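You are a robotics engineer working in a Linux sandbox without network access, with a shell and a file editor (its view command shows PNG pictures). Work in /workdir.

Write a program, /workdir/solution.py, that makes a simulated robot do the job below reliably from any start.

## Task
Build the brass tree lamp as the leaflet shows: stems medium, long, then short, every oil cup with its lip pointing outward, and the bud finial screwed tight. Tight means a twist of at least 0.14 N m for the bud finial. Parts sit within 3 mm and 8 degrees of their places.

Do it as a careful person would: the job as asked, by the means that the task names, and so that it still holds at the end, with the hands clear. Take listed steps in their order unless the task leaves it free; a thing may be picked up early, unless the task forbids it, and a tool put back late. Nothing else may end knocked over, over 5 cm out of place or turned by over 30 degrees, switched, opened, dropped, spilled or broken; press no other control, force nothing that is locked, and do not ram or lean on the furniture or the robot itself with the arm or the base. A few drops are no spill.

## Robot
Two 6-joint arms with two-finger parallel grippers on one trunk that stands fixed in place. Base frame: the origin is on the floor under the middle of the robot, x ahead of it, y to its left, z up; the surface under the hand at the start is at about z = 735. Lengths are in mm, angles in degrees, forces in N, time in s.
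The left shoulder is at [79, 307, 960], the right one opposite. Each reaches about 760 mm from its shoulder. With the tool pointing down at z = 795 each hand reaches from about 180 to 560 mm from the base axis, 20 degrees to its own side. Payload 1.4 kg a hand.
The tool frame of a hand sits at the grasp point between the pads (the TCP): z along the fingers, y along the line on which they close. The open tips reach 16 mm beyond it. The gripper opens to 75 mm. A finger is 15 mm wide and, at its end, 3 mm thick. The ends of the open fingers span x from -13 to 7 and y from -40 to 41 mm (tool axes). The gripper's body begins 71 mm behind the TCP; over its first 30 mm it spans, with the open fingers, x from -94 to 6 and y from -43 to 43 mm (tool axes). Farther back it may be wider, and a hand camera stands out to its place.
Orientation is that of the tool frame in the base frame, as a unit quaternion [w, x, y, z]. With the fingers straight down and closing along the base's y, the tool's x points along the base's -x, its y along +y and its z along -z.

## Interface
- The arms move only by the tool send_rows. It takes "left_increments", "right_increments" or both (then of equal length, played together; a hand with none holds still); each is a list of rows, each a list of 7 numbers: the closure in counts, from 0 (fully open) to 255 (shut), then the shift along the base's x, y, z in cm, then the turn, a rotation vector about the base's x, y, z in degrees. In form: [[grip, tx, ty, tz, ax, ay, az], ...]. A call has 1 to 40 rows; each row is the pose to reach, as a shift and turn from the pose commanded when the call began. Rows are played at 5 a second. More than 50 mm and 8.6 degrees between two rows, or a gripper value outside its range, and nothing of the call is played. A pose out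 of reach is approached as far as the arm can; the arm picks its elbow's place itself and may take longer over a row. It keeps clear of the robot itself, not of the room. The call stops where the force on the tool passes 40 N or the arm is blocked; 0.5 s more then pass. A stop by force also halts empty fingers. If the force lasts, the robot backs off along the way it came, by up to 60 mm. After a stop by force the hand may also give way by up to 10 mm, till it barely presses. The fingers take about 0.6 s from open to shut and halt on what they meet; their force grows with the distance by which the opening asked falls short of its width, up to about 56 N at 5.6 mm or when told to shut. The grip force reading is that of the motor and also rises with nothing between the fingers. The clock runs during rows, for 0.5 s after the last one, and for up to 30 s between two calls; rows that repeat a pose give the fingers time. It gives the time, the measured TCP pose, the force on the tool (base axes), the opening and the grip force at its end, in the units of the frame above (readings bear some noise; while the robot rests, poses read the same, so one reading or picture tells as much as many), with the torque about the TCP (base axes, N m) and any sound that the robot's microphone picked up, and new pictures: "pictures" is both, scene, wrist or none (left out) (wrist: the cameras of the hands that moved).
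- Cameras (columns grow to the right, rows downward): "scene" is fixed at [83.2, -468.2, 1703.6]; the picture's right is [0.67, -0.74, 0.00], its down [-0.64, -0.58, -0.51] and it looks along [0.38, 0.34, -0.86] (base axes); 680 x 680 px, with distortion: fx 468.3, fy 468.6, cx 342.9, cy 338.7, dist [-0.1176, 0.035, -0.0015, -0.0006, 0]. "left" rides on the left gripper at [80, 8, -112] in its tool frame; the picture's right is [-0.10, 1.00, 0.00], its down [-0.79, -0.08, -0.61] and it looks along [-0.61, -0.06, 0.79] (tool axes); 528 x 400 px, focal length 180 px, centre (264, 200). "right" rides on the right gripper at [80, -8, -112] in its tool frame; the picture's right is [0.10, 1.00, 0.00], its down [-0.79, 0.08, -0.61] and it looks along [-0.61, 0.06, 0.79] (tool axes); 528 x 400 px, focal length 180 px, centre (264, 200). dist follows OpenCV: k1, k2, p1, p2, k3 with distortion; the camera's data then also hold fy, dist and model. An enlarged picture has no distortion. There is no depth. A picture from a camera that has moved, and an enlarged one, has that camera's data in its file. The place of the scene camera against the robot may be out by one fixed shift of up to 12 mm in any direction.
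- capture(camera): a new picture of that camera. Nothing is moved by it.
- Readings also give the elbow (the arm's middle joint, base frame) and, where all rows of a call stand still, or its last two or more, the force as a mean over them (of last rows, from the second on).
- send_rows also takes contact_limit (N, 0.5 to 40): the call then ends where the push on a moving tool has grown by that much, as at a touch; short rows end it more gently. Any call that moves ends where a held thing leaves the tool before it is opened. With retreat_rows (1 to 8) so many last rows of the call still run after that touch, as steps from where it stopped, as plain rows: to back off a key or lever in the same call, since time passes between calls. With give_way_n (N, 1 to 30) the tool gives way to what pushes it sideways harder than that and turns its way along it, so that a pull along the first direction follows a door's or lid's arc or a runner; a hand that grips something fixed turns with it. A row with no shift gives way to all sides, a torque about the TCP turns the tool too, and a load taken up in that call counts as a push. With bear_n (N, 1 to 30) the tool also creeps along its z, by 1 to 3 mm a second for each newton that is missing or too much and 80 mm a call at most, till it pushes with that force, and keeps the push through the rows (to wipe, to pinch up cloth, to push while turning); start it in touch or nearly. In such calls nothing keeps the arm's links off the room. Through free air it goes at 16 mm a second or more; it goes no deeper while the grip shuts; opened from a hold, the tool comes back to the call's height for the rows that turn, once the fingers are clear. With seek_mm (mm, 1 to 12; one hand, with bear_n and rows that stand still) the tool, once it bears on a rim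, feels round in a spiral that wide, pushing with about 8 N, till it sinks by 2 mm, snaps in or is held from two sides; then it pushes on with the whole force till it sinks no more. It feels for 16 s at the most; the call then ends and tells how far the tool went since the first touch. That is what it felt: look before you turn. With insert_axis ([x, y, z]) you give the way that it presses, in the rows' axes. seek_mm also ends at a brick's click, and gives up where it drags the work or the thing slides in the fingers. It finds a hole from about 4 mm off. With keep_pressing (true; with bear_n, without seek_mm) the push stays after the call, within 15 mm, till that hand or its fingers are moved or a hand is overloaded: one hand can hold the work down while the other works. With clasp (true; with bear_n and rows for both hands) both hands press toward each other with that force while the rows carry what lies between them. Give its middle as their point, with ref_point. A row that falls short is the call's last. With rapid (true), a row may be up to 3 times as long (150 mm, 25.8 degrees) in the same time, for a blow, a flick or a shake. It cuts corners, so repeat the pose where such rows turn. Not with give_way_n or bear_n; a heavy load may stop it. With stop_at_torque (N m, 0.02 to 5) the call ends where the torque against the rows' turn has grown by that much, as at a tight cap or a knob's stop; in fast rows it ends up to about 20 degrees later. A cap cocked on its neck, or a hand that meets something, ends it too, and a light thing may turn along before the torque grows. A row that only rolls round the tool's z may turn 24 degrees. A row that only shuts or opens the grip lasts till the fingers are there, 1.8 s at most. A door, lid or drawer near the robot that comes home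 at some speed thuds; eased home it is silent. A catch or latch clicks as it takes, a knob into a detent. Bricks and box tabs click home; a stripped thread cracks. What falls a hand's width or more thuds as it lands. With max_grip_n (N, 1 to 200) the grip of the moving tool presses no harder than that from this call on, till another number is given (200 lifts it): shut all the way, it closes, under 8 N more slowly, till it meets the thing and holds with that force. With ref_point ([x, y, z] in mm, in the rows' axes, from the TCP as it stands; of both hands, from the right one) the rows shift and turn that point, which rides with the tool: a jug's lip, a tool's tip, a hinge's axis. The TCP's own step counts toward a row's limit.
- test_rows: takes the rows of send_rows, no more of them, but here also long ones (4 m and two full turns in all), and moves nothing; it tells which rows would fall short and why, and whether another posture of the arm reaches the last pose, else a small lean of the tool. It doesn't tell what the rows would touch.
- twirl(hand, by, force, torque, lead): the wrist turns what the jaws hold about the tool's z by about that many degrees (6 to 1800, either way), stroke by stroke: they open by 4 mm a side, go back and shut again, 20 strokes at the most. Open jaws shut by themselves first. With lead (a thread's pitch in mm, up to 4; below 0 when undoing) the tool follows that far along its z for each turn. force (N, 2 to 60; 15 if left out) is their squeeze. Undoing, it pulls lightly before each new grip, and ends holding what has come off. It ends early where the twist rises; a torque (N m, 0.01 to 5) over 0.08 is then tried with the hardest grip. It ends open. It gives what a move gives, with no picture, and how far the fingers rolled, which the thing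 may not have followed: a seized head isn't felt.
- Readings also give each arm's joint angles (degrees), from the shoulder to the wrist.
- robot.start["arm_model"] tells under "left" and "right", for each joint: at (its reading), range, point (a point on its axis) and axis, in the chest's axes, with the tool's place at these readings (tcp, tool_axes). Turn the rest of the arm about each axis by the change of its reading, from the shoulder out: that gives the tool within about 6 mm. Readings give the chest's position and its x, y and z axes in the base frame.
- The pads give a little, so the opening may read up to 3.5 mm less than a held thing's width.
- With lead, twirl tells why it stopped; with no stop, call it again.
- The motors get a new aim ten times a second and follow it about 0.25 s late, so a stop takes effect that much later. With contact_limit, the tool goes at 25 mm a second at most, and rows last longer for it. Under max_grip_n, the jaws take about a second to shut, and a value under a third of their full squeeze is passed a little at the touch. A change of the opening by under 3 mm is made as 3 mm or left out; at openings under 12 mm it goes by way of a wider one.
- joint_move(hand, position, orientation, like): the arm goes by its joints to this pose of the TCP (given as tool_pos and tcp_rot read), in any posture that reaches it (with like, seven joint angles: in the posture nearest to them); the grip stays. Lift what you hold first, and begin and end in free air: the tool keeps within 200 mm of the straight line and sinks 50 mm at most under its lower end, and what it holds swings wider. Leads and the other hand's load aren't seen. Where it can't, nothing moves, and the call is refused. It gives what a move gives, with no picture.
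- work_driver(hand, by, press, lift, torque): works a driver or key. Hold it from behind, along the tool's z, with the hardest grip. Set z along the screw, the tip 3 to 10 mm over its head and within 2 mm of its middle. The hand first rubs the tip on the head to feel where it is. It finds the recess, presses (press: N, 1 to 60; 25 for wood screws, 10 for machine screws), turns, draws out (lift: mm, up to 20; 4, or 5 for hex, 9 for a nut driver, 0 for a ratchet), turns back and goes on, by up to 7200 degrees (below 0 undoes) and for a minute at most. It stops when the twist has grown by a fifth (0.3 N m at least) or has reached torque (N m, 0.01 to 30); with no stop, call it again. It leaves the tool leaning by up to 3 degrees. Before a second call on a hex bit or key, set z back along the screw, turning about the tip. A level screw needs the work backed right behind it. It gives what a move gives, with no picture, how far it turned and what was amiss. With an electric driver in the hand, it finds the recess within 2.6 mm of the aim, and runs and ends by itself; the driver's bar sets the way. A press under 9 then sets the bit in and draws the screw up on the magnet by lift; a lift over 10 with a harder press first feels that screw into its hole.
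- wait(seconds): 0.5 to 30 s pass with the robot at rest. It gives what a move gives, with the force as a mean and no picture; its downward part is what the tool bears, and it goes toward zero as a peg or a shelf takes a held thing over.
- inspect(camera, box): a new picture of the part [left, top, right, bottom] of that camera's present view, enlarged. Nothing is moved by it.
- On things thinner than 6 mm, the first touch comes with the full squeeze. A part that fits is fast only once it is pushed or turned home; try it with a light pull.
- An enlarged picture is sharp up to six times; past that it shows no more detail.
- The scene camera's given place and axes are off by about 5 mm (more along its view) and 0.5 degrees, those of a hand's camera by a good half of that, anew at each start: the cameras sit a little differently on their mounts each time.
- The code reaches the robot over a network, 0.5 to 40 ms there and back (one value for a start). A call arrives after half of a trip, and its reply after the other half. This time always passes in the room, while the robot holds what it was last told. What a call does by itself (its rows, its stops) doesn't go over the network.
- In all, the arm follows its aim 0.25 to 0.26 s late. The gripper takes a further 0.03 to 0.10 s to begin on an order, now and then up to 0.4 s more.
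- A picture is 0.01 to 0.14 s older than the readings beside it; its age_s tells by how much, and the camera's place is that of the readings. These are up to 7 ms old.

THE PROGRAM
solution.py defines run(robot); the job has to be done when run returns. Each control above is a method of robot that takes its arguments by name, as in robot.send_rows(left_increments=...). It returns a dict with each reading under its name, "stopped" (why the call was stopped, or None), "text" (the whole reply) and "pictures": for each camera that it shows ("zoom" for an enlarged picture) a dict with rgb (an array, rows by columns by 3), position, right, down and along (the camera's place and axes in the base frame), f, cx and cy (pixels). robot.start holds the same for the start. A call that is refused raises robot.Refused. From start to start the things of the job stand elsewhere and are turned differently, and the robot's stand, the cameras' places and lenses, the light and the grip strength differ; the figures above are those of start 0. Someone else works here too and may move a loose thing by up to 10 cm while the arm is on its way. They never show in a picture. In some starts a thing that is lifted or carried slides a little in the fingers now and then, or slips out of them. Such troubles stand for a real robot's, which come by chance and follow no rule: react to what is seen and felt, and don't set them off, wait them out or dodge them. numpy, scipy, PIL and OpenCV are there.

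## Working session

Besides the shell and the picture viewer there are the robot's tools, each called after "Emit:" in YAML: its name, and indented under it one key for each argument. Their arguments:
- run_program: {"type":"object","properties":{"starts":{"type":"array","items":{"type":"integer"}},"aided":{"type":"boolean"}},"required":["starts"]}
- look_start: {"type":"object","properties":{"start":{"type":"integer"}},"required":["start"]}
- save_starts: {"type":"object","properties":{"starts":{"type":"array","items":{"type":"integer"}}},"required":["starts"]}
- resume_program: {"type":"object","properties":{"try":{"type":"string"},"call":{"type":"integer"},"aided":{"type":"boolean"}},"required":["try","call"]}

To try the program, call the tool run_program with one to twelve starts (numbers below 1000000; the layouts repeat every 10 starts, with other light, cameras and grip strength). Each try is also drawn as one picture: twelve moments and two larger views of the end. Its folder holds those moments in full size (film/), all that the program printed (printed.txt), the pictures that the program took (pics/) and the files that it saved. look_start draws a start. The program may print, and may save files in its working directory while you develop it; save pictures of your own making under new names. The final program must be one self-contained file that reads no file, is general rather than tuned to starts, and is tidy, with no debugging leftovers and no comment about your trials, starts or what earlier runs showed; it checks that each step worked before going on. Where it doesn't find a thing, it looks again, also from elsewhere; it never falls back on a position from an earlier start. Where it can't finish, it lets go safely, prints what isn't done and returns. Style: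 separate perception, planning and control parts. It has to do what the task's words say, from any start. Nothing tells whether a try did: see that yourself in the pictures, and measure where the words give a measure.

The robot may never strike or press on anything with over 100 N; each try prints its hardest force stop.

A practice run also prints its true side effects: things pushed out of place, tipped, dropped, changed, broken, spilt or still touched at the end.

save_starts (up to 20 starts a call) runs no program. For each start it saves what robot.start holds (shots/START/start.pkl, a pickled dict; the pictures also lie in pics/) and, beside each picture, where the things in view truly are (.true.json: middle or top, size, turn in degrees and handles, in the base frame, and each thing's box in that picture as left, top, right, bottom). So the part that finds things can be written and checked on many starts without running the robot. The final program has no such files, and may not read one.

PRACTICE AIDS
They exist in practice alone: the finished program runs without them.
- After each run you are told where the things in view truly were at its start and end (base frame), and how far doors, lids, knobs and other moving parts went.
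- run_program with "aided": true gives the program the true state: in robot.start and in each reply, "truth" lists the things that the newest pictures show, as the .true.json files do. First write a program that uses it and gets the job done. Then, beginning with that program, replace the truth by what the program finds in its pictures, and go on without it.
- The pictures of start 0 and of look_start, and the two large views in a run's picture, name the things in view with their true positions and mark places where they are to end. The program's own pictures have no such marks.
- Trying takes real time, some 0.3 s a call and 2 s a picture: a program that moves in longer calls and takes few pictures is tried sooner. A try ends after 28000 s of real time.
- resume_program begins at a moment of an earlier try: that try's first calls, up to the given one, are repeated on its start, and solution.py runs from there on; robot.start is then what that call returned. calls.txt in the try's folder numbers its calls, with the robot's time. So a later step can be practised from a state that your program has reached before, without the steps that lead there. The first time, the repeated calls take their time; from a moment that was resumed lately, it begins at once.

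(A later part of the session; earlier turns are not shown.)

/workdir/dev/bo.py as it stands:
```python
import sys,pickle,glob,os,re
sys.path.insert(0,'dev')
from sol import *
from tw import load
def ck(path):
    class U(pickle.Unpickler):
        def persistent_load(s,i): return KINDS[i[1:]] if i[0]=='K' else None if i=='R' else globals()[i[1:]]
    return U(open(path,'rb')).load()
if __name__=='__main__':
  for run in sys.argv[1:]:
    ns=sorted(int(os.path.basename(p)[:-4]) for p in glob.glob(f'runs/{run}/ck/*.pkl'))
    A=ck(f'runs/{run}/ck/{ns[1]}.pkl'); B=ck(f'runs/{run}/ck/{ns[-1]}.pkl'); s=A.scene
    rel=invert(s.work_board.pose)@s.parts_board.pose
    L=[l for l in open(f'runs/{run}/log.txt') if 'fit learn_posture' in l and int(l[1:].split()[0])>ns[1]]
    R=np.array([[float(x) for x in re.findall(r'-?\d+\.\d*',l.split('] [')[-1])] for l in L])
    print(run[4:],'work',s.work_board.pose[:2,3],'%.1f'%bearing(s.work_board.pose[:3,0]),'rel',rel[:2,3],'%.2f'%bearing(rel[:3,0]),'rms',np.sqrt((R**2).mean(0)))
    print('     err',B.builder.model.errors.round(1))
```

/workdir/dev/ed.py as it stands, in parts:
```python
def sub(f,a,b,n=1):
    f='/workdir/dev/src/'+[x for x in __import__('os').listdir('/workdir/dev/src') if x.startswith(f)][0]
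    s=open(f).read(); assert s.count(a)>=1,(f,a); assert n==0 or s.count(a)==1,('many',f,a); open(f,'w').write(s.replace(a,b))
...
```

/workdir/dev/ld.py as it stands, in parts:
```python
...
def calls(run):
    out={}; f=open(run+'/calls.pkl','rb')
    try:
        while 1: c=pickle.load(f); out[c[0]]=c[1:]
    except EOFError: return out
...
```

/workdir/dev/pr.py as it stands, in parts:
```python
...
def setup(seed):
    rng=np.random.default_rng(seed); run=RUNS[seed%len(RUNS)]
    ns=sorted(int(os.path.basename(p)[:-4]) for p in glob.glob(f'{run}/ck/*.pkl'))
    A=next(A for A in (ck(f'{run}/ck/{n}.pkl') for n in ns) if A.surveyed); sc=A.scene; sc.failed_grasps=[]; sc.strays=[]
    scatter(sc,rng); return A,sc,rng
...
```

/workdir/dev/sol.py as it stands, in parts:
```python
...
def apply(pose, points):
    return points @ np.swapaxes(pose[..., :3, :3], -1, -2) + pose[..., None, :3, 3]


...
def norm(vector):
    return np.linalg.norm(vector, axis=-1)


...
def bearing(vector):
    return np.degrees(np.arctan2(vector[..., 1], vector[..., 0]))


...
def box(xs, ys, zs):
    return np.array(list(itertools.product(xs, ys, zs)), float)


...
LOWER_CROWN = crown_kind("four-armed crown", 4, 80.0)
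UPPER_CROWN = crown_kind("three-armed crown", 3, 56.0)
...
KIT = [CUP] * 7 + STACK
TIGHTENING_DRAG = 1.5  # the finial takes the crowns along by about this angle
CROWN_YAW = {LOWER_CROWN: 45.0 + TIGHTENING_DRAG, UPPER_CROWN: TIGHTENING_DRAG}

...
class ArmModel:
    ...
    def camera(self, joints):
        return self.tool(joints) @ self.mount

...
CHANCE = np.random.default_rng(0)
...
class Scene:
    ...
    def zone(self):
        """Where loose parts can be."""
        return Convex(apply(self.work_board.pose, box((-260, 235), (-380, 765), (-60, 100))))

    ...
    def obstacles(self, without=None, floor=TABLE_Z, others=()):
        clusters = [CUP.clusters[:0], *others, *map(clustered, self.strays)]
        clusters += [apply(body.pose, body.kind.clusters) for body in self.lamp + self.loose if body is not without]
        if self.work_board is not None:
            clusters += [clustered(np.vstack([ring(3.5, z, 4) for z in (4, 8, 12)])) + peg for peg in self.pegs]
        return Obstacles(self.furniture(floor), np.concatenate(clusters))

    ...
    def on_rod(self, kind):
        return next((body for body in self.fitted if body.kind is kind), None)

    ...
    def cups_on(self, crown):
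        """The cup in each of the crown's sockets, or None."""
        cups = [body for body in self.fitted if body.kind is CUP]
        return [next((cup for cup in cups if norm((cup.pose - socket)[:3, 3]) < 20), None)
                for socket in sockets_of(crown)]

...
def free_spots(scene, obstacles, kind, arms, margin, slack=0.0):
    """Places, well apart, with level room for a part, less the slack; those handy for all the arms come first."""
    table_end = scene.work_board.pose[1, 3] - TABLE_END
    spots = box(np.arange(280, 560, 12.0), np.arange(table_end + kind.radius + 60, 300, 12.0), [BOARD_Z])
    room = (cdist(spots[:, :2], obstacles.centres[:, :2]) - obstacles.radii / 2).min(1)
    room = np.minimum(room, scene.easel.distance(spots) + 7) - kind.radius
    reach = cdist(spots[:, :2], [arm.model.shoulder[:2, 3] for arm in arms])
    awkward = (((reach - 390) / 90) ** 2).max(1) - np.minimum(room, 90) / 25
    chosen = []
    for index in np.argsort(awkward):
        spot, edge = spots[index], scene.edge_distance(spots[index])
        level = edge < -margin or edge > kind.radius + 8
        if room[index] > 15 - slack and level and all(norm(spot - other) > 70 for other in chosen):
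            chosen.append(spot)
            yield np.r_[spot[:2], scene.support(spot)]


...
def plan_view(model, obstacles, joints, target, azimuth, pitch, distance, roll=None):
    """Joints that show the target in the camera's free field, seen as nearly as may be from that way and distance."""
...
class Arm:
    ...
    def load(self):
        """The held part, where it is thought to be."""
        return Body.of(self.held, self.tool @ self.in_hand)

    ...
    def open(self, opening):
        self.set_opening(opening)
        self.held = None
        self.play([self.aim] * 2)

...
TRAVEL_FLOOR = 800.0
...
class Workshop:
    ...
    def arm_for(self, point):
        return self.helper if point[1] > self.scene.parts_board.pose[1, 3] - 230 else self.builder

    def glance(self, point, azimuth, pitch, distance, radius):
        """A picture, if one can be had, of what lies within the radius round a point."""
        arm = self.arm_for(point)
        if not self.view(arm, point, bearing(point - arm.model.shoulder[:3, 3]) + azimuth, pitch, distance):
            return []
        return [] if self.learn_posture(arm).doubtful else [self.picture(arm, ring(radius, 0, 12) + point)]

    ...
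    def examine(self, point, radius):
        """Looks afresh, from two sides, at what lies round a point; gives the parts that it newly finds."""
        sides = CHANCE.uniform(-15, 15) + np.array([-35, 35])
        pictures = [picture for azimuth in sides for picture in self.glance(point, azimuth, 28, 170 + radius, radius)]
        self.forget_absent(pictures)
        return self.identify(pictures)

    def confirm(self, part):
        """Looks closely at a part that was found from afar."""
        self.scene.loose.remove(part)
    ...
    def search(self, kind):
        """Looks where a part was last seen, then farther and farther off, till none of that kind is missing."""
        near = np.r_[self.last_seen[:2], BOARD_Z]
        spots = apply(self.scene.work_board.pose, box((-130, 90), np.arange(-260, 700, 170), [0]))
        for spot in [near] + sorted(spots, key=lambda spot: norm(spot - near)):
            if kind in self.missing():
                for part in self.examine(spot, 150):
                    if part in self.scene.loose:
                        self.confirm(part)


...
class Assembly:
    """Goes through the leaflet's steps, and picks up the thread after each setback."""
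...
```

```bash
cd /workdir && cat dev/src/y_debug.py; cat dev/ed.py; cat dev/build.py; ls runs/035_start272 runs/035_start272/ck | head -120 | tr '\n' ' '; grep -n "SETBACK\|^.*CK\|checkpoint" runs/035_start272/log.txt | head -60
```

```text
import pickle, time, os, sys, traceback
np.set_printoptions(precision=2, suppress=True, linewidth=170)
NAMES={'medium lamp stem':MEDIUM,'long lamp stem':LONG,'short lamp stem':SHORT,'four-armed crown':LOWER_CROWN,'three-armed crown':UPPER_CROWN,'brass oil cup':CUP,'bud finial':FINIAL,'lamp foot':FOOT}
class D:
    calls=0; t=0; n=0; shots=[]; truth={}; on=False
def log(*a):
    if D.on: print('[%d %.0fs c%.0f]'%(D.calls,D.t,time.process_time()),*a,file=open('log.txt','a'),flush=True)
class Spy:
    def __init__(s,robot): s.r=robot; s.start=robot.start; s.Refused=robot.Refused; D.on=True; s.note(robot.start)
    def note(s,r):
        D.t=r.get('time',D.t)
        if r.get('truth'): D.truth=r['truth']
    def __getattr__(s,name):
        def call(**kw):
            r=getattr(s.r,name)(**kw); D.calls+=1; s.note(r)
            if r.get('stopped'): log('STOPPED',r['stopped'])
            if name not in('capture','inspect'): pickle.dump((D.calls,name,kw,{k:v for k,v in r.items() if k not in('pictures',)}),open('calls.pkl','ab'))
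            extra=[l for l in r['text'].split('\n') if not l.startswith(('time:','left_','right_','chest','stopped')) and 'joints allow' not in l]
            if extra and name=='send_rows' and any(extra): log('TEXT',' / '.join(extra)[:300])
            return r
        return call
def overlay(p,bodies,clutter=()):
    im=p.rgb.copy()
    for b in bodies:
        pts,uv,n=p.outline(b,p.mask([*clutter,*[o for o in bodies if o is not b and o.colour=='brass']]))
        if not len(pts): continue
        off,w=p.edge_offsets(b.colour,uv,n,3)
        for (u,v),o,ww in zip(uv,off,w): cv2.circle(im,(int(round(u)),int(round(v))),1 if p.focal>250 else 0,(255,0,255) if abs(o)<1.5 and ww>.3 else (255,0,0),-1)
    return im
def show(tag,p,bodies,clutter=()):
    if not D.on: return
    im=overlay(p,bodies,clutter); cv2.putText(im,'%d %s'%(D.calls,tag),(4,16),0,.5,(255,255,0),1)
    os.makedirs('dbg',exist_ok=True); D.n+=1; cv2.imwrite('dbg/%03d_%d_%s.jpg'%(D.n,D.calls,tag.split()[0]),im[...,::-1],[1,85])
_fit=fit
def fit(pictures,bodies,reaches,clutter=()):
    e0=[p.eye.pose for p in pictures]; _fit(pictures,bodies,reaches,clutter)
    if not D.on: return
    who=sys._getframe(1).f_code.co_name
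    if who=='track': who=sys._getframe(3).f_code.co_name
    if who not in('explain_blob','<genexpr>') and reaches[-1]<=3:
        for p,e in zip(pictures,e0): show(who+' '+' '.join('%.2f'%b.match for b in bodies),p,bodies,clutter)
        if who in('learn_posture','find_mount','find_foot','measure_board'): log('  fit',who,np.array([b.match for b in bodies]),*[twist_between(e,p.eye.pose) for p,e in zip(pictures,e0) if max(p.eye.spread)>0])
def describe(m,part):
    u=invert(m.grasp)[:3,2]; T=part.pose@m.grasp
    return '%s(%.0f,%.0f t%.0f) %s c%.0f a=%.0f%s wp=%.0f az=%.0f -> %s'%(part.kind.name,*part.middle[:2],tilt_of(part.pose),m.arm.side[0],m.cost,np.degrees(np.arctan2(-u[0],-u[2])),' END' if abs(u[1])>.9 else '',angle_between(T[:3,2],-UP),bearing(T[:3,1])-90,'goal' if m.stop is None else '(%.0f,%.0f t%.0f)'%(*m.stop[:2,3],tilt_of(m.stop)))
def show_now(shop,arm,tag):
    log(tag,'F',arm.reading('contact_force'),'M',arm.reading('moment'),'lag',arm.lag)
    show(tag,shop.picture(arm,ring(60,0,8)+arm.tool[:3,3]),shop.scene.lamp+shop.loads)

_play=Arm.play
def play(self,rows,**o):
    c=self.commanded; r=_play(self,rows,**o); want=self.model.read_pose(np.asarray(rows)[-1])
    if D.on: print('[%d %.0fs]'%(D.calls,D.t),self.side[0],len(rows),'lag',twist_between(want,self.read_pose),'F',self.reading('contact_force'),'M',self.reading('moment'),'w %.1f'%self.opening,'q',self.joints.round(),o or '',r or '',file=open('moves.txt','a'))
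    return r
Arm.play=play
KINDS={k.name:k for k in KIT+[FOOT]}
class Pk(pickle.Pickler):
    def persistent_id(s,o):
        if isinstance(o,Kind): return 'K'+o.name
        if isinstance(o,Spy): return 'R'
        if isinstance(o,type) and o.__name__ in globals() and globals()[o.__name__] is o and o.__module__==Body.__module__: return 'C'+o.__name__
    def reducer_override(s,o):
        if type(o).__module__==Body.__module__ and hasattr(o,'__dict__') and not isinstance(o,type) and not callable(o):
            return (object.__new__,(type(o),),{k:v for k,v in o.__dict__.items() if k!='reply'})
        return NotImplemented
def checkpoint(A,tag):
    log('==== CKPT',tag); os.makedirs('ck',exist_ok=True)
    try:
        with open('ck/%d.pkl'%D.calls,'wb') as f: Pk(f).dump(A)
    except Exception as e: log('ckpt failed',repr(e))
def restore(robot,path):
    class U(pickle.Unpickler):
        def persistent_load(s,i): return KINDS[i[1:]] if i[0]=='K' else robot if i=='R' else globals()[i[1:]]
    A=U(open(path,'rb')).load(); D.calls=int(os.path.basename(path)[:-4])
    r=robot.start if 'right_tool_pos' in robot.start else robot.wait(seconds=.5)
    for arm in (A.shop.builder,A.shop.helper): arm.reply=r
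    return A
RESUME=None
def resumed(robot,A):
    return restore(robot,RESUME) if RESUME else A
def sub(f,a,b,n=1):
    f='/workdir/dev/src/'+[x for x in __import__('os').listdir('/workdir/dev/src') if x.startswith(f)][0]
    s=open(f).read(); assert s.count(a)>=1,(f,a); assert n==0 or s.count(a)==1,('many',f,a); open(f,'w').write(s.replace(a,b))
def between(f,a,b,new):
    f='/workdir/dev/src/'+[x for x in __import__('os').listdir('/workdir/dev/src') if x.startswith(f)][0]
    s=open(f).read(); i=s.index(a); j=s.index(b,i+1) if b else len(s); open(f,'w').write(s[:i]+new+s[j:])
import glob,sys,os,re
final='--final' in sys.argv
out=''
for f in sorted(glob.glob('/workdir/dev/src/*.py')):
    if final and 'debug' in f: continue
    for l in open(f):
        if final and l.rstrip().endswith('#dbg'): continue
        out+=l
out=out.rstrip()+'\n'
open('/workdir/dev/sol.py','w').write(out)
extra=[a for a in sys.argv[1:] if a.endswith('.py')]
for e in extra: out+='\n'+open(e).read()
open('/workdir/solution.py','w').write(out)
runs/035_start272: calls.pkl calls.txt ck dbg film film.png log.txt moves.txt pics printed.txt solution.py  runs/035_start272/ck: 0.pkl 1024.pkl 1182.pkl 124.pkl 1261.pkl 1340.pkl 1419.pkl 1498.pkl 152.pkl 1571.pkl 1651.pkl 1730.pkl 1809.pkl 182.pkl 1912.pkl 1991.pkl 2070.pkl 2149.pkl 2252.pkl 2331.pkl 236.pkl 2410.pkl 246.pkl 2489.pkl 2592.pkl 2671.pkl 2750.pkl 2829.pkl 321.pkl 349.pkl 487.pkl 597.pkl 61.pkl 730.pkl 761.pkl 793.pkl 933.pkl 936.pkl 1:[0 0s c1] ==== CKPT finding the parts
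40:[61 72s c74] ==== CKPT fitting the medium stem
77:[124 162s c78] SETBACK the medium stem does not line up 
78:[124 162s c78] ==== CKPT fitting the medium stem
89:[152 191s c81] ==== CKPT fitting the medium stem
104:[182 227s c82] CHECK medium stem 0.91 0.82 [-0.15  0.19  1.37 -0.86  0.31 -1.59] base [-0.23  0.14 -0.21  0.55  0.89  0.4 ]
105:[182 227s c82] ==== CKPT fitting the four-armed crown
135:[236 293s c87] CHECK four-armed crown 0.91 0.86 [ 0.14 -0.05 -1.    0.42  0.22 -0.65] base [-0.11 -0.14  0.04  0.93 -0.66 -0.59]
136:[236 293s c87] ==== CKPT setting a cup on the four-armed crown
143:[246 313s c90] SETBACK the oil cup slipped out of the fingers 
144:[246 313s c90] ==== CKPT setting a cup on the four-armed crown
182:[321 404s c104] CHECK oil cup 0.88 0.91 [-0.53  0.04 -0.57 -0.22 -1.32 -0.24] base [ 0.24  0.03  0.25  1.53  1.18 -0.67]
183:[321 404s c104] ==== CKPT setting a cup on the four-armed crown
199:[349 450s c110] SETBACK the oil cup is not under the hand 
200:[349 450s c110] ==== CKPT setting a cup on the four-armed crown
254:[487 610s c130] CHECK oil cup 0.85 0.93 [-0.4  -0.46 -0.58 -0.2  -0.09 -0.12] base [ 0.04  0.23  0.67  1.05 -0.31 -0.8 ]
255:[487 610s c130] ==== CKPT setting a cup on the four-armed crown
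297:[597 742s c145] CHECK oil cup 0.80 0.91 [-0.19 -0.28 -1.7  -0.69 -0.58 -0.32] base [ 0.27 -0.27  1.76  0.48 -1.87 -2.82]
298:[597 742s c145] ==== CKPT setting a cup on the four-armed crown
352:[730 890s c163] CHECK oil cup 0.83 0.93 [ 0.47  0.28 -0.1  -0.31  0.32  0.19] base [-0.21 -0.13  0.28 -0.14 -1.96 -1.81]
353:[730 890s c163] ==== CKPT fitting the long stem
368:[761 926s c165] CHECK long stem 0.89 0.89 [ 0.03 -0.18  2.17 -0.47  0.34 -0.89] base [-0.03 -0.34  0.31 -0.48 -1.88 -2.58]
369:[761 926s c165] ==== CKPT fitting the three-armed crown
384:[793 965s c167] CHECK three-armed crown 0.94 0.90 [-0.08 -0.21 -0.02  0.03 -0.01  0.26] base [-0.04  0.17  0.02 -2.78 -1.34 -2.68]
385:[793 965s c167] ==== CKPT setting a cup on the three-armed crown
442:[933 1138s c186] CHECK oil cup 0.76 0.88 [-0.04 -0.37 -1.21 -0.64  0.44 -0.27] base [-0.03 -0.01 -0.07 -0.76  1.   -2.4 ]
443:[933 1138s c186] ==== CKPT setting a cup on the three-armed crown
447:[936 1143s c189] SETBACK the oil cup is not where it was 
448:[936 1143s c189] ==== CKPT setting a cup on the three-armed crown
482:[1024 1248s c210] SETBACK the oil cup is not where it was 
483:[1024 1248s c210] ==== CKPT setting a cup on the three-armed crown
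549:[1182 1441s c229] CHECK oil cup 0.78 0.93 [ 0.23 -0.4   0.52 -0.02  0.73 -0.36] base [ 0.33 -0.31  0.24 -1.29 -0.78 -2.53]
550:[1182 1441s c229] ==== CKPT setting a cup on the three-armed crown
577:[1261 1524s c239] SETBACK no oil cup is to be found 
578:[1261 1524s c239] ==== CKPT setting a cup on the three-armed crown
605:[1340 1617s c249] SETBACK no oil cup is to be found 
606:[1340 1617s c249] ==== CKPT setting a cup on the three-armed crown
633:[1419 1709s c260] SETBACK no oil cup is to be found 
634:[1419 1709s c260] ==== CKPT setting a cup on the three-armed crown
661:[1498 1798s c269] SETBACK no oil cup is to be found 
662:[1498 1798s c269] ==== CKPT setting a cup on the three-armed crown
690:[1571 1888s c291] SETBACK no way to take the oil cup 
691:[1571 1888s c291] ==== CKPT setting a cup on the three-armed crown
718:[1651 1978s c297] SETBACK no oil cup is to be found 
719:[1651 1978s c297] ==== CKPT setting a cup on the three-armed crown
746:[1730 2072s c309] SETBACK no oil cup is to be found 
747:[1730 2072s c309] ==== CKPT setting a cup on the three-armed crown
774:[1809 2159s c320] SETBACK no oil cup is to be found 
775:[1809 2159s c320] ==== CKPT setting a cup on the three-armed crown
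812:[1912 2279s c343] SETBACK no oil cup is to be found 
813:[1912 2279s c343] ==== CKPT setting a cup on the three-armed crown
840:[1991 2362s c352] SETBACK no oil cup is to be found 
841:[1991 2362s c352] ==== CKPT setting a cup on the three-armed crown
868:[2070 2452s c362] SETBACK no oil cup is to be found 
869:[2070 2452s c362] ==== CKPT setting a cup on the three-armed crown
896:[2149 2542s c371] SETBACK no oil cup is to be found 
897:[2149 2542s c371] ==== CKPT setting a cup on the three-armed crown
934:[2252 2662s c390] SETBACK no oil cup is to be found 
935:[2252 2662s c390] ==== CKPT setting a cup on the three-armed crown
962:[2331 2750s c398] SETBACK no oil cup is to be found 
```

```bash
cd /workdir && sed -n 440,482p runs/035_start272/log.txt | cut -c1-170; cat > /tmp/tr.py <<'E'
import pickle,sys,numpy as np
f=open(sys.argv[1]+'/calls.pkl','rb'); prev={}
while True:
    try: n,name,kw,r=pickle.load(f)
    except EOFError: break
    t=r.get('truth')
    if not t: continue
    things=t if isinstance(t,list) else t.get('things',t)
    if n<3: print(type(t), str(t)[:600])
    cups=[(x.get('name'),np.round(x.get('centre',x.get('middle')))) for x in things if 'cup' in x.get('name','')]
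    key=sorted(tuple(c[1]//8) for c in cups)
    if 880<n<1300 and key!=prev.get('k') and n%1==0:
        low=[tuple(int(v) for v in c[1]) for c in cups if c[1][2]<790]
        if low!=prev.get('l'): print(n,low)
        prev['l']=low
    prev['k']=key
E
python3 /tmp/tr.py runs/035_start272 | cut -c1-400 | head -40
```

```text
[927 1134s c186] crown back 0.0
[928 1135s c186] seated F [ 0.4 -0.5  0.7] M [0.03 0.02 0.  ] lag [-0.02 -0.    0.11 -0.2   0.8  -1.6 ]
[933 1138s c186] CHECK oil cup 0.76 0.88 [-0.04 -0.37 -1.21 -0.64  0.44 -0.27] base [-0.03 -0.01 -0.07 -0.76  1.   -2.4 ]
[933 1138s c186] ==== CKPT setting a cup on the three-armed crown
[933 1138s c187] MOVE oil cup(365,323 t56) l c28 a=-51 wp=13 az=-72 -> (400,39 t0)
[935 1143s c187]   fit learn_posture [0.   0.93 0.  ] [-0.28 -0.11 -0.43 -2.54 -2.52  2.6 ]
[936 1143s c189] look oil cup 0.55 [-0.26  2.51  1.43  0.68  0.71 -2.3 ]
[936 1143s c189] SETBACK the oil cup is not where it was 
[936 1143s c189] ==== CKPT setting a cup on the three-armed crown
[938 1147s c189]   fit learn_posture [0.77 0.73 0.68] [-0.02  0.21 -0.25  4.05 -1.58  0.39]
[941 1149s c189]   fit learn_posture [0.77 0.94 0.  ] [ 0.03 -0.07  0.07 -1.23 -2.3   2.59]
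[942 1149s c192]   found oil cup [364.22 324.5  748.96] tilt 60 yaw 51 match 0.73
[944 1154s c192]   fit learn_posture [0.77 0.86 0.24] [-0.06 -0.11  0.15 -1.41 -2.14  0.54]
[947 1156s c192]   fit learn_posture [0.57 0.94 0.  ] [-0.22  0.14 -0.13 -1.8   1.17  3.72]
[948 1156s c198]   found oil cup [365.35 322.9  748.59] tilt 56 yaw 54 match 0.67
[950 1165s c198]   fit learn_posture [0.37 0.89 0.  ] [-0.07 -0.09 -0.34 -0.29  2.59  1.65]
[953 1167s c198]   fit learn_posture [0.85 0.94 0.78] [-0.32 -0.06  0.11  0.8   2.34 -0.72]
[956 1172s c201]   fit learn_posture [0.92 0.97 0.88] [ 0.14  0.33 -0.07  0.2  -0.73  0.74]
[959 1175s c201]   fit learn_posture [0.   0.97 0.  ] [-0.02  0.16 -0.22 -0.91 -0.    1.25]
[962 1178s c202]   fit learn_posture [0.77 0.97 0.84] [ 0.22 -0.19  0.14 -1.34  0.54  0.8 ]
[965 1180s c202]   fit learn_posture [0.79 0.97 0.6 ] [-0.25  0.13 -0.27  0.19  4.14  0.32]
[968 1182s c202]   fit learn_posture [0.58 0.97 0.47] [ 0.15  0.29 -0.21 -0.78 -0.99 -2.09]
[971 1187s c202]   fit learn_posture [0.09 0.97 0.  ] [-0.01  0.32 -0.53 -0.83  0.84 -0.41]
[975 1194s c202]   fit learn_posture [0.93 0.97 0.76] [ 0.38 -0.36  0.21 -0.45 -3.56 -0.43]
[978 1197s c203]   fit learn_posture [0.96 0.86 0.93] [-0.34 -0.29 -0.34  0.23  3.38  0.45]
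[981 1200s c203]   fit learn_posture [0.94 0.93 0.84] [ 0.03  0.06  0.16 -0.63 -3.04 -1.61]
[984 1204s c203]   fit learn_posture [0.94 0.81 0.9 ] [-0.85  0.41  0.    1.7   3.73 -0.94]
[987 1211s c205]   fit learn_posture [0.94 0.88 0.89] [-0.07 -0.73 -0.28  0.66  3.32 -4.99]
[990 1213s c206]   fit learn_posture [0.93 0.95 0.88] [-0.18 -0.36 -0.07  0.4  -0.9  -0.91]
[993 1218s c206]   fit learn_posture [0.94 0.57 0.8 ] [ 0.04 -0.29 -0.09 -2.7  -0.84 -1.99]
[996 1223s c206]   fit learn_posture [0.95 0.79 0.93] [ 0.18  0.21  0.05  1.99 -1.2  -0.83]
[999 1228s c206]   fit learn_posture [0.96 0.   0.95] [ 0.41 -0.09  0.45  1.69 -1.76  2.7 ]
[1002 1230s c206]   fit learn_posture [0.96 0.59 0.93] [-0.32  0.3  -0.31  0.31  2.22  3.33]
[1005 1232s c207]   fit learn_posture [0.96 0.   0.84] [ 0.06  0.09 -0.03 -0.08  0.16 -0.59]
[1008 1234s c207]   fit learn_posture [0.97 0.   0.  ] [-0.07  0.09 -0.29 -0.28 -0.13 -1.01]
[1011 1236s c207]   fit learn_posture [0.97 0.   0.  ] [-0.01 -0.07 -0.12  1.65  0.42 -1.36]
[1014 1238s c207]   fit learn_posture [0.96 0.   0.86] [-0.05 -0.16 -0.06 -0.7   2.95 -2.21]
[1017 1241s c207]   fit learn_posture [0.95 0.   0.  ] [ 0.15  0.19  0.06 -1.02  0.81 -0.92]
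[1020 1244s c208]   fit learn_posture [0.95 0.84 0.77] [0.   0.18 0.18 0.3  0.74 0.26]
[1021 1244s c208] MOVE oil cup(365,323 t56) l c37 a=-51 wp=8 az=-68 -> (400,39 t0)
[1023 1248s c208]   fit learn_posture [0.   0.92 0.  ] [-0.04 -0.15 -0.12  1.54  0.19 -0.45]
[1024 1248s c210] look oil cup 0.47 [  6.49 -14.74   7.28   3.25   6.54   1.59]
[1024 1248s c210] SETBACK the oil cup is not where it was 
<class 'list'> [{'name': 'medium lamp stem', 'centre': [627.0, -308.0, 757.0], 'size': [38.0, 36.0, 44.0], 'yaw': -52.0, 'tilt': 0, 'foot_top_z': [735.0, 779.0]}, {'name': 'four-armed crown', 'centre': [520.0, 90.0, 759.0], 'size': [145.0, 145.0, 24.0], 'yaw': -90.0, 'tilt': 0, 'foot_top_z': [747.0, 771.0]}, {'name': 'brass oil cup', 'centre': [356.0, 339.0, 747.0], 'size': [54.0, 41.0, 26.0], 'ya
888 [(356, 339, 747), (186, 26, 748)]
893 [(356, 339, 747), (289, 22, 766), (186, 26, 748)]
895 [(356, 339, 747), (287, 21, 760), (186, 26, 748)]
896 [(356, 339, 747), (288, 20, 752), (186, 26, 748)]
899 [(356, 339, 747), (287, 19, 748), (186, 26, 748)]
910 [(356, 339, 747), (289, 19, 748), (186, 26, 748)]
911 [(356, 339, 747), (186, 26, 748)]
1118 [(186, 26, 748)]
1123 [(293, 18, 763), (186, 26, 748)]
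1125 [(295, 17, 757), (186, 26, 748)]
1126 [(295, 18, 749), (186, 26, 748)]
1140 [(186, 26, 748)]
1145 [(460, 26, 779), (186, 26, 748)]
1147 [(461, 26, 770), (186, 26, 748)]
1148 [(461, 26, 762), (186, 26, 748)]
1163 [(186, 26, 748)]
```

```bash
cd /workdir/dev && cat > e72.py <<'E'
from ed import *
sub('d_','box((-260, 235), (-380, 765), (-60, 100))','box((-330, 235), (-400, 765), (-60, 100))')
sub('d_','np.arange(280, 560, 12.0)','np.arange(304, 560, 12.0)')
sub('f_','''        spots = apply(self.scene.work_board.pose, box((-130, 90), np.arange(-260, 700, 170), [0]))
        for spot in [near] + sorted(spots, key=lambda spot: norm(spot - near)):
''','''        spots = apply(self.scene.work_board.pose, box((-240, -100, 90), np.arange(-260, 700, 170), [0]))
        for spot in [near] + sorted(spots, key=lambda spot: norm(spot - near)):
''')
sub('b_','''TIGHTENING_DRAG = 1.5  # the finial takes the crowns along by about this angle
CROWN_YAW = {LOWER_CROWN: 45.0 + TIGHTENING_DRAG, UPPER_CROWN: TIGHTENING_DRAG}''','''LOWER_DRAG, UPPER_DRAG = 1.3, 2.3  # the finial takes the crowns along by about these angles as it comes tight
CROWN_YAW = {LOWER_CROWN: 45.0 + LOWER_DRAG, UPPER_CROWN: UPPER_DRAG}''')
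E
python3 e72.py && cd .. && python3 dev/build.py && cat > dev/tv.py <<'E'
from pr import *
# can the search spots be viewed, and is the near strip of the table in the pictures?
for seed in (0,3,5):
    A,sc,rng=setup(seed); shop=A.shop
    for x in (-240,-100):
        out=[]
        for y in np.arange(-260,700,170):
            p=apply(sc.work_board.pose,np.array([[x,y,0.]]))[0]; arm=shop.arm_for(p); n=0
            for az in (-35,35):
                ob=sc.obstacles(floor=TRAVEL_FLOOR+15)
                g=plan_view(arm.model,ob,arm.aim,p,bearing(p-arm.model.shoulder[:3,3])+az,28,320,None)
                if g is not None:
                    c=arm.model.camera(g)[:3,3]; out.append('%s(%.0f,%.0f,%.0f)'%(arm.side[0],*c))
                else: out.append('NONE')
        print(seed,x,p.round(),*out,flush=True)
E
cd dev && python3 tv.py
```

```text
0 -240 [230. 203. 747.] r(263,-498,1030) r(111,-579,1030) r(214,-330,1030) r(94,-453,1030) r(119,-216,1030) r(112,-388,1030) r(87,-158,1030) r(204,-284,1030) l(238,183,1030) l(94,89,1030) l(166,339,1030) l(80,189,1030)
0 -100 [370. 205. 747.] r(363,-496,1030) r(238,-614,1030) r(315,-340,1030) r(232,-492,1030) r(257,-217,1030) r(254,-389,1030) r(227,-116,1030) r(307,-268,1030) l(335,180,1030) l(223,49,1030) l(278,323,1030) l(227,159,1030)
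3 -240 [232. 253. 747.] r(257,-447,1030) r(113,-540,1030) r(194,-287,1030) r(97,-429,1030) r(104,-201,1030) r(143,-369,1030) r(94,-126,1030) r(226,-237,1030) l(225,233,1030) l(91,124,1030) l(136,368,1030) l(90,202,1030)
3 -100 [372. 256. 747.] r(357,-448,1030) r(242,-577,1030) r(303,-300,1030) r(242,-461,1030) r(250,-186,1030) r(274,-357,1030) r(229,-81,1030) r(326,-224,1030) l(322,226,1030) l(225,84,1030) l(262,359,1030) l(238,188,1030)
5 -240 [246. 260. 747.] r(252,-440,1030) r(107,-533,1030) r(189,-281,1030) r(96,-426,1030) r(105,-199,1030) r(149,-365,1030) r(101,-118,1030) r(232,-230,1030) l(229,239,1030) l(100,125,1030) l(144,370,1030) l(108,202,1030)
5 -100 [386. 260. 747.] r(351,-444,1030) r(236,-573,1030) r(300,-297,1030) r(240,-458,1030) r(251,-183,1030) r(277,-354,1030) r(236,-77,1030) r(332,-220,1030) l(329,229,1030) l(236,84,1030) l(274,361,1030) l(253,189,1030)
```

```bash
cd /workdir && sed -i 's/880<n<1300/230<n<500/' /tmp/tr.py && python3 /tmp/tr.py runs/035_start272 | cut -c1-200 | tail -n +2 | head -30; sed -n 183,232p runs/035_start272/log.txt | cut -c1-150; sed -n 345,352p runs/035_start272/calls.txt; cat dev/x10.py | head -30
```

```text
246 [(356, 339, 747), (445, 304, 760), (561, 310, 760), (386, 49, 760), (414, 219, 760), (486, 225, 760), (563, 222, 760)]
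269 [(356, 339, 747), (445, 303, 760), (561, 310, 760), (386, 49, 760), (414, 219, 760), (486, 225, 760), (563, 222, 760)]
270 [(356, 339, 747), (561, 310, 760), (386, 49, 760), (414, 219, 760), (486, 225, 760), (563, 222, 760)]
275 [(356, 339, 747), (277, 54, 767), (561, 310, 760), (386, 49, 760), (414, 219, 760), (486, 225, 760), (563, 222, 760)]
278 [(356, 339, 747), (275, 55, 750), (561, 310, 760), (386, 49, 760), (414, 219, 760), (486, 225, 760), (563, 222, 760)]
293 [(356, 339, 747), (561, 310, 760), (386, 49, 760), (414, 219, 760), (486, 225, 760), (563, 222, 760)]
330 [(356, 339, 747), (561, 310, 760), (386, 49, 760), (414, 219, 760), (563, 222, 760)]
335 [(356, 339, 747), (561, 310, 760), (386, 49, 760), (414, 219, 760), (274, 57, 765), (563, 222, 760)]
337 [(356, 339, 747), (561, 310, 760), (386, 49, 760), (414, 219, 760), (276, 55, 760), (563, 222, 760)]
338 [(356, 339, 747), (561, 310, 760), (386, 49, 760), (414, 219, 760), (275, 54, 750), (563, 222, 760)]
348 [(356, 339, 747), (561, 310, 760), (386, 49, 760), (414, 219, 760), (218, 37, 748), (563, 222, 760)]
350 [(356, 339, 747), (561, 310, 760), (386, 49, 760), (414, 219, 760), (186, 26, 748), (563, 222, 760)]
445 [(356, 339, 747), (561, 310, 760), (414, 219, 760), (186, 26, 748), (563, 222, 760)]
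450 [(356, 339, 747), (561, 310, 760), (398, 56, 777), (414, 219, 760), (186, 26, 748), (563, 222, 760)]
452 [(356, 339, 747), (561, 310, 760), (393, 56, 771), (414, 219, 760), (186, 26, 748), (563, 222, 760)]
453 [(356, 339, 747), (561, 310, 760), (396, 54, 764), (414, 219, 760), (186, 26, 748), (563, 222, 760)]
468 [(356, 339, 747), (561, 310, 760), (414, 219, 760), (186, 26, 748), (563, 222, 760)]
[321 404s c104] ==== CKPT setting a cup on the four-armed crown
[321 404s c106] MOVE oil cup(496,215 t0) l c14 a=-8 wp=8 az=68 -> (280,39 t0)
[323 413s c106]   fit learn_posture [0.   0.96 0.  ] [ 0.05  0.1  -0.59 -2.32 -0.27 -0.8 ]
[324 413s c106] look oil cup 0.80 [ 0.31  0.01  0.89  0.58  0.3  -0.43]
[324 413s c106] STRAY [537.48 376.5  755.  ] area 2127 cut 8.9 scale 0.59
[326 414s c106] look oil cup 0.78 [ 0.17  0.06 -0.24  0.1  -1.62 -0.7 ]
[329 420s c106] gripped oil cup width 40.3 of 41.0 [-0.18 -0.31  0.23 -1.01  1.11 -0.16]
[331 422s c107] in hand oil cup 0.69 [-0.21 -1.08 -0.88 -2.42  0.11 -0.66] width 40.3
[333 428s c107]   fit learn_posture [0.88 0.92 0.76] [-0.1  -0.81  0.52 -0.9  -4.17 -5.92]
[336 430s c108] in hand oil cup 0.61 [ 0.23  1.25  0.16  1.   -0.06 -0.84] width 40.3
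[339 434s c108] down F [ 0.6  0.1 -0.2] M [ 0.   -0.04  0.01] lag [ 0.    0.01 -0.16 -0.5   0.2   0.  ]
[343 437s c109] look oil cup 0.82 [ 0.01 -0.24 -0.09 -1.56 -0.25 -3.29]
[343 437s c109] MOVE oil cup(278,39 t0) r c5 a=16 wp=16 az=70 -> goal
[346 448s c109]   fit learn_posture [0.   0.95 0.  ] [ 0.16 -0.1  -0.26 -0.82 -5.83 -0.2 ]
[347 448s c109] look oil cup 0.89 [-0.08  0.05 -0.07  0.56  9.16 -0.39]
[349 450s c110] look oil cup 0.00 [ 0.    0.    0.   -0.57  2.88  3.78]
[349 450s c110] SETBACK the oil cup is not under the hand 
[349 450s c110] ==== CKPT setting a cup on the four-armed crown
[352 454s c110]   fit learn_posture [0.84 0.96 0.87] [ 0.01  0.3   0.1  -2.45  0.12  2.11]
[355 457s c110]   fit learn_posture [0.   0.96 0.  ] [-0.01  0.1  -0.28 -0.79 -0.37 -0.55]
[359 465s c110]   fit learn_posture [0.77 0.92 0.36] [-0.1  -0.12 -0.53  0.28  0.42  0.93]
[362 467s c111]   fit learn_posture [0.73 0.96 0.  ] [-0.16  0.2  -0.17  0.43  1.9   0.95]
[365 469s c111]   fit learn_posture [0.85 0.95 0.66] [ 0.18 -0.05  0.14 -0.64  0.03  1.68]
[368 471s c111]   fit learn_posture [0.75 0.93 0.76] [-0.08  0.12 -0.3  -0.93  1.27  0.47]
[371 474s c111]   fit learn_posture [0.5  0.92 0.  ] [-0.05  0.02 -0.11  0.24  0.67  1.69]
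[374 476s c112]   fit learn_posture [0.92 0.9  0.66] [ 0.14 -0.36  0.4  -1.06 -3.17 -1.96]
[378 484s c114]   fit learn_posture [0.95 0.94 0.79] [ 0.43 -0.16  0.07  1.77 -2.22 -0.89]
[381 486s c114]   fit learn_posture [0.89 0.81 0.94] [-0.01 -0.54 -0.03 -0.48  1.86 -2.11]
[384 490s c115]   fit learn_posture [0.87 0.92 0.48] [-0.22  0.25 -0.15 -3.09  1.05 -1.39]
[387 494s c115]   fit learn_posture [0.54 0.97 0.  ] [-0.58  0.31 -0.52 -0.51  5.38  1.51]
[390 497s c115]   fit learn_posture [0.92 0.97 0.91] [ 0.11  0.72 -0.24  1.16 -1.54  0.28]
[393 500s c115]   fit learn_posture [0.   0.95 0.  ] [ 0.01  0.15 -0.29 -1.24 -0.03  0.46]
[396 503s c115]   fit learn_posture [0.92 0.92 0.81] [-0.47  0.24 -0.39  2.39 -2.63 -6.83]
[399 505s c116]   fit learn_posture [0.94 0.83 0.93] [-0.35 -0.06  0.04 -1.75  0.61 -1.01]
[402 511s c118]   fit learn_posture [0.84 0.93 0.9 ] [-0.09 -0.66  0.04  0.52  1.24 -3.95]
[405 513s c118]   fit learn_posture [0.97 0.88 0.94] [-0.41 -0.17 -0.16  0.6   2.66  0.63]
[408 517s c119]   fit learn_posture [0.95 0.63 0.78] [-0.35 -0.29  0.15 -2.45  3.21 -3.28]
[411 519s c119]   fit learn_posture [0.94 0.81 0.95] [-0.61  0.5  -0.1   1.87  5.87 -2.18]
[414 527s c121]   fit learn_posture [0.95 0.   0.94] [-0.   -0.15  0.08  0.73  2.02  2.  ]
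[417 529s c121]   fit learn_posture [0.92 0.91 0.95] [-0.6   0.23 -0.23  0.81  4.75  1.98]
[420 532s c121]   fit learn_posture [0.96 0.   0.93] [-0.1   0.22 -0.13 -0.38  0.92 -1.3 ]
[423 534s c121]   fit learn_posture [0.96 0.   0.  ] [-0.    0.15 -0.21 -1.29 -0.01 -0.89]
[426 536s c122]   fit learn_posture [0.94 0.   0.  ] [ 0.1  -0.05 -0.02 -0.21  1.52  0.06]
[429 538s c122]   fit learn_posture [0.96 0.   0.81] [-0.05 -0.02 -0.1  -0.49  3.7  -2.07]
[432 541s c122]   fit learn_posture [0.96 0.   0.  ] [ 0.12  0.13  0.07 -1.35  0.58 -0.44]
[435 546s c122]   fit learn_posture [0.93 0.83 0.91] [-0.01  0.34  0.06 -1.14  2.34  0.41]
[436 546s c124] MOVE oil cup(390,41 t0) l c14 a=8 wp=8 az=-87 -> (400,39 t0)
[438 551s c124]   fit learn_posture [0.76 0.97 0.35] [ 0.49 -0.21  0.   -1.93 -0.75 -0.19]
[439 551s c124] look oil cup 0.90 [-0.25 -0.   -0.38  0.21 -1.9  -1.7 ]
[441 552s c124] look oil cup 0.83 [ 0.02  0.05  0.12  0.85 -0.21 -0.78]
345 448.5 s send_rows
346 448.5 s capture
347 448.6 s inspect
348 450.4 s send_rows
349 450.4 s inspect
350 452.2 s send_rows
351 454.1 s send_rows
352 454.2 s capture
_sl=Assembly.steps_left
def steps_left(self):
    return [] if self.scene.on_rod(LOWER_CROWN) is not None and None not in self.scene.cups_on(self.scene.on_rod(LOWER_CROWN)) else _sl(self)
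Assembly.steps_left=steps_left
```

```bash
cd /workdir && ls runs/035_start272/film | head -20; ls runs/035_start272/dbg | sed -n 1,400p | awk -F_ '$2>=349 && $2<=380' | tr '\n' ' '; cat dev/pc.py
```

```text
00_0s.png
01_105s.png
02_170s.png
03_339s.png
04_527s.png
05_898s.png
06_1109s.png
07_1513s.png
08_1871s.png
09_2577s.png
10_3009s.png
11_3455s.png
"""pc.py RUN first last [cols]: montage of the pictures of these calls"""
import sys,glob,cv2,numpy as np
run,a,b=sys.argv[1],int(sys.argv[2]),int(sys.argv[3]); cols=int(sys.argv[4]) if len(sys.argv)>4 else 4
L=[l.split() for l in open(f'runs/{run}/calls.txt')]
shots=[int(l[0]) for l in L if l[3] in('inspect','capture')]
fs=[f for f in sorted(glob.glob(f'runs/{run}/pics/*.png'),key=lambda f:int(f.split('/')[-1].split('_')[0])) if not f.split('/')[-1].startswith('000')]
print(len(shots),len(fs))
t=[]
for n,f in zip(shots,fs):
    if a<=n<=b:
        im=cv2.resize(cv2.imread(f),(1600//cols,1600//cols*400//528)); cv2.putText(im,f'{n} '+f.split('/')[-1],(3,14),0,.5,(0,0,255),2); t.append(im)
while len(t)%cols: t.append(t[0]*0)
cv2.imwrite('/tmp/a.png',np.vstack([np.hstack(t[i:i+cols]) for i in range(0,len(t),cols)]))
```

```bash
cd /workdir && python3 dev/pc.py 035_start272 349 376 4
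```

```text
1779 1779
```

View /tmp/a.png

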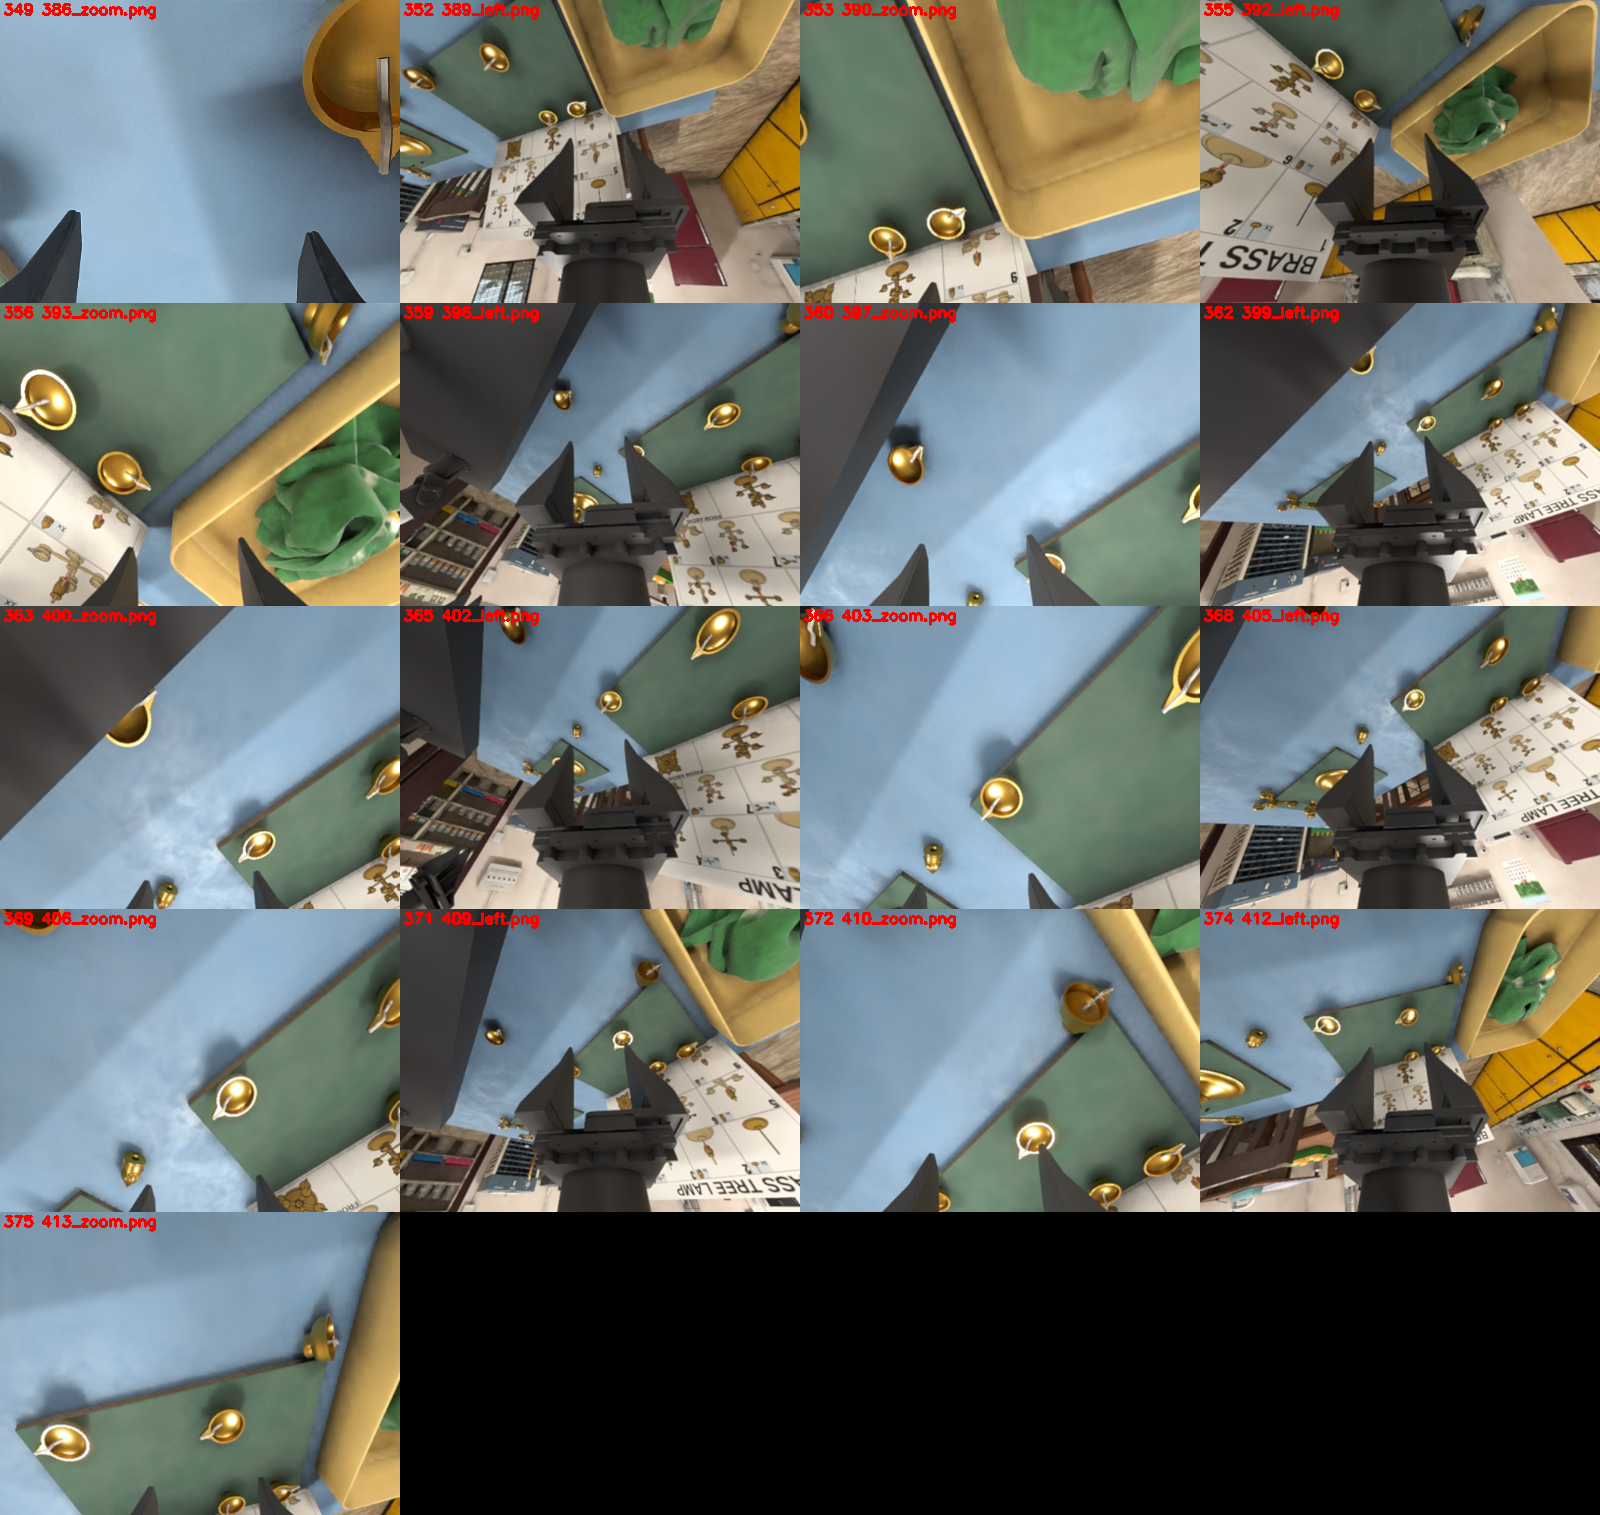

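```bash
cd /workdir/dev && cat > e73.py <<'E'
from ed import *
sub('f_','''        """Looks afresh, from two sides, at what lies round a point; gives the parts that it newly finds."""
        sides = CHANCE.uniform(-15, 15) + np.array([-35, 35])
        pictures = [picture for azimuth in sides for picture in self.glance(point, azimuth, 28, 170 + radius, radius)]
''','''        """Looks afresh, from two sides, at what lies round a point; gives the parts that it newly finds.

        Near the robot it looks more steeply, so that the stand hides nothing.
        """
        pitch, apart = (np.interp(point[0], (240, 340), ends) for ends in ((15, 28), (70, 35)))
        pictures = [picture for azimuth in CHANCE.uniform(-15, 15) + np.array([-apart, apart])
                    for picture in self.glance(point, azimuth, pitch, 170 + radius, radius)]
''')
E
python3 e73.py && cd .. && cat > dev/x11.py <<'E'
RESUME='/workdir/runs/035_start272/ck/349.pkl'
_sl=Assembly.steps_left
def steps_left(self):
    return [] if self.scene.on_rod(LOWER_CROWN) is not None and self.scene.cups_on(self.scene.on_rod(LOWER_CROWN)).count(None)<2 else _sl(self)
Assembly.steps_left=steps_left
E
python3 dev/build.py dev/x11.py
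```

```text
(no output)
```

Emit:
resume_program:
  try: "035_start272"
  call: 349
  aided: true

```text
start 272: the program crashed; ended at 450 s after 0 calls; force stops 0; side effects: none; picture: runs/036_start272/film.png
truly, at the start (base frame, mm): medium lamp stem middle [627.0, -308.0, 757.0], turned -52.0 degrees; four-armed crown middle [520.0, 90.0, 759.0], turned -90.0 degrees; brass oil cup middle [356.0, 339.0, 747.0], turned 55.0 degrees; brass oil cup middle [445.0, 304.0, 760.0], turned 176.0 degrees; brass oil cup middle [561.0, 310.0, 760.0], turned 110.0 degrees; brass oil cup middle [390.0, 46.0, 760.0], turned -81.0 degrees; long lamp stem middle [493.0, -492.0, 777.0], turned -43.0 degrees; three-armed crown middle [369.0, -536.0, 759.0], turned 159.0 degrees; brass oil cup middle [414.0, 219.0, 760.0], turned -80.0 degrees; brass oil cup middle [486.0, 225.0, 760.0], turned -110.0 degrees; brass oil cup middle [563.0, 222.0, 760.0], turned -30.0 degrees; short lamp stem middle [641.0, -552.0, 751.0], turned -99.0 degrees; bud finial middle [668.0, -220.0, 748.0], turned -67.0 degrees; green school t-shirt middle [423.0, 511.0, 769.0], its own corners (two of the hem, then the upper outer ends) [[436.0, 478.0, 745.0], [440.0, 504.0, 740.0], [508.0, 569.0, 740.0], [321.0, 484.0, 740.0]], the middle of its top edge [405.0, 555.0, 741.0], 22% lying open; washing basket middle [420.0, 505.0, 780.0], turned 0.0 degrees; lamp foot middle [478.0, -310.0, 863.0], turned -90.0 degrees
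truly, at the end (base frame, mm): medium lamp stem middle [477.0, -310.0, 809.0], turned -22.0 degrees; four-armed crown middle [478.0, -310.0, 843.0], turned -180.0 degrees; brass oil cup middle [356.0, 339.0, 747.0], turned 55.0 degrees; brass oil cup middle [540.0, -371.0, 848.0], turned -45.0 degrees; brass oil cup middle [561.0, 310.0, 760.0], turned 110.0 degrees; brass oil cup middle [386.0, 49.0, 760.0], turned -86.0 degrees; long lamp stem middle [493.0, -492.0, 777.0], turned -43.0 degrees; three-armed crown middle [369.0, -536.0, 759.0], turned 159.0 degrees; brass oil cup middle [414.0, 219.0, 760.0], turned -80.0 degrees; brass oil cup middle [217.0, 36.0, 748.0], turned 88.0 degrees; brass oil cup middle [563.0, 222.0, 760.0], turned -30.0 degrees; short lamp stem middle [641.0, -552.0, 751.0], turned -99.0 degrees; bud finial middle [394.0, -111.0, 748.0], turned -149.0 degrees; lamp parts board middle [488.0, 180.0, 741.0], turned -90.0 degrees; green school t-shirt middle [423.0, 511.0, 769.0], its own corners (two of the hem, then the upper outer ends) [[436.0, 478.0, 745.0], [440.0, 504.0, 740.0], [508.0, 569.0, 740.0], [321.0, 484.0, 740.0]], the middle of its top edge [405.0, 555.0, 741.0], 22% lying open; washing basket middle [420.0, 505.0, 780.0], turned 0.0 degrees
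Traceback (most recent call last):
  File "solution.py", line 2649, in run
    assembly = Assembly(robot)
  File "solution.py", line 2515, in __init__
    self.shop = Workshop(robot)
                ~~~~~~~~^^^^^^^
  File "solution.py", line 1756, in __init__
    self.arms = self.builder, self.helper = Arm(robot, "right"), Arm(robot, "left")
                                            ~~~^^^^^^^^^^^^^^^^
  File "solution.py", line 1573, in __init__
    self.read_mount = invert(self.commanded) @ camera_pose(robot.start["pictures"][side])
                                                           ~~~~~~~~~~~~~~~~~~~~~~~^^^^^^
KeyError: 'right'
```

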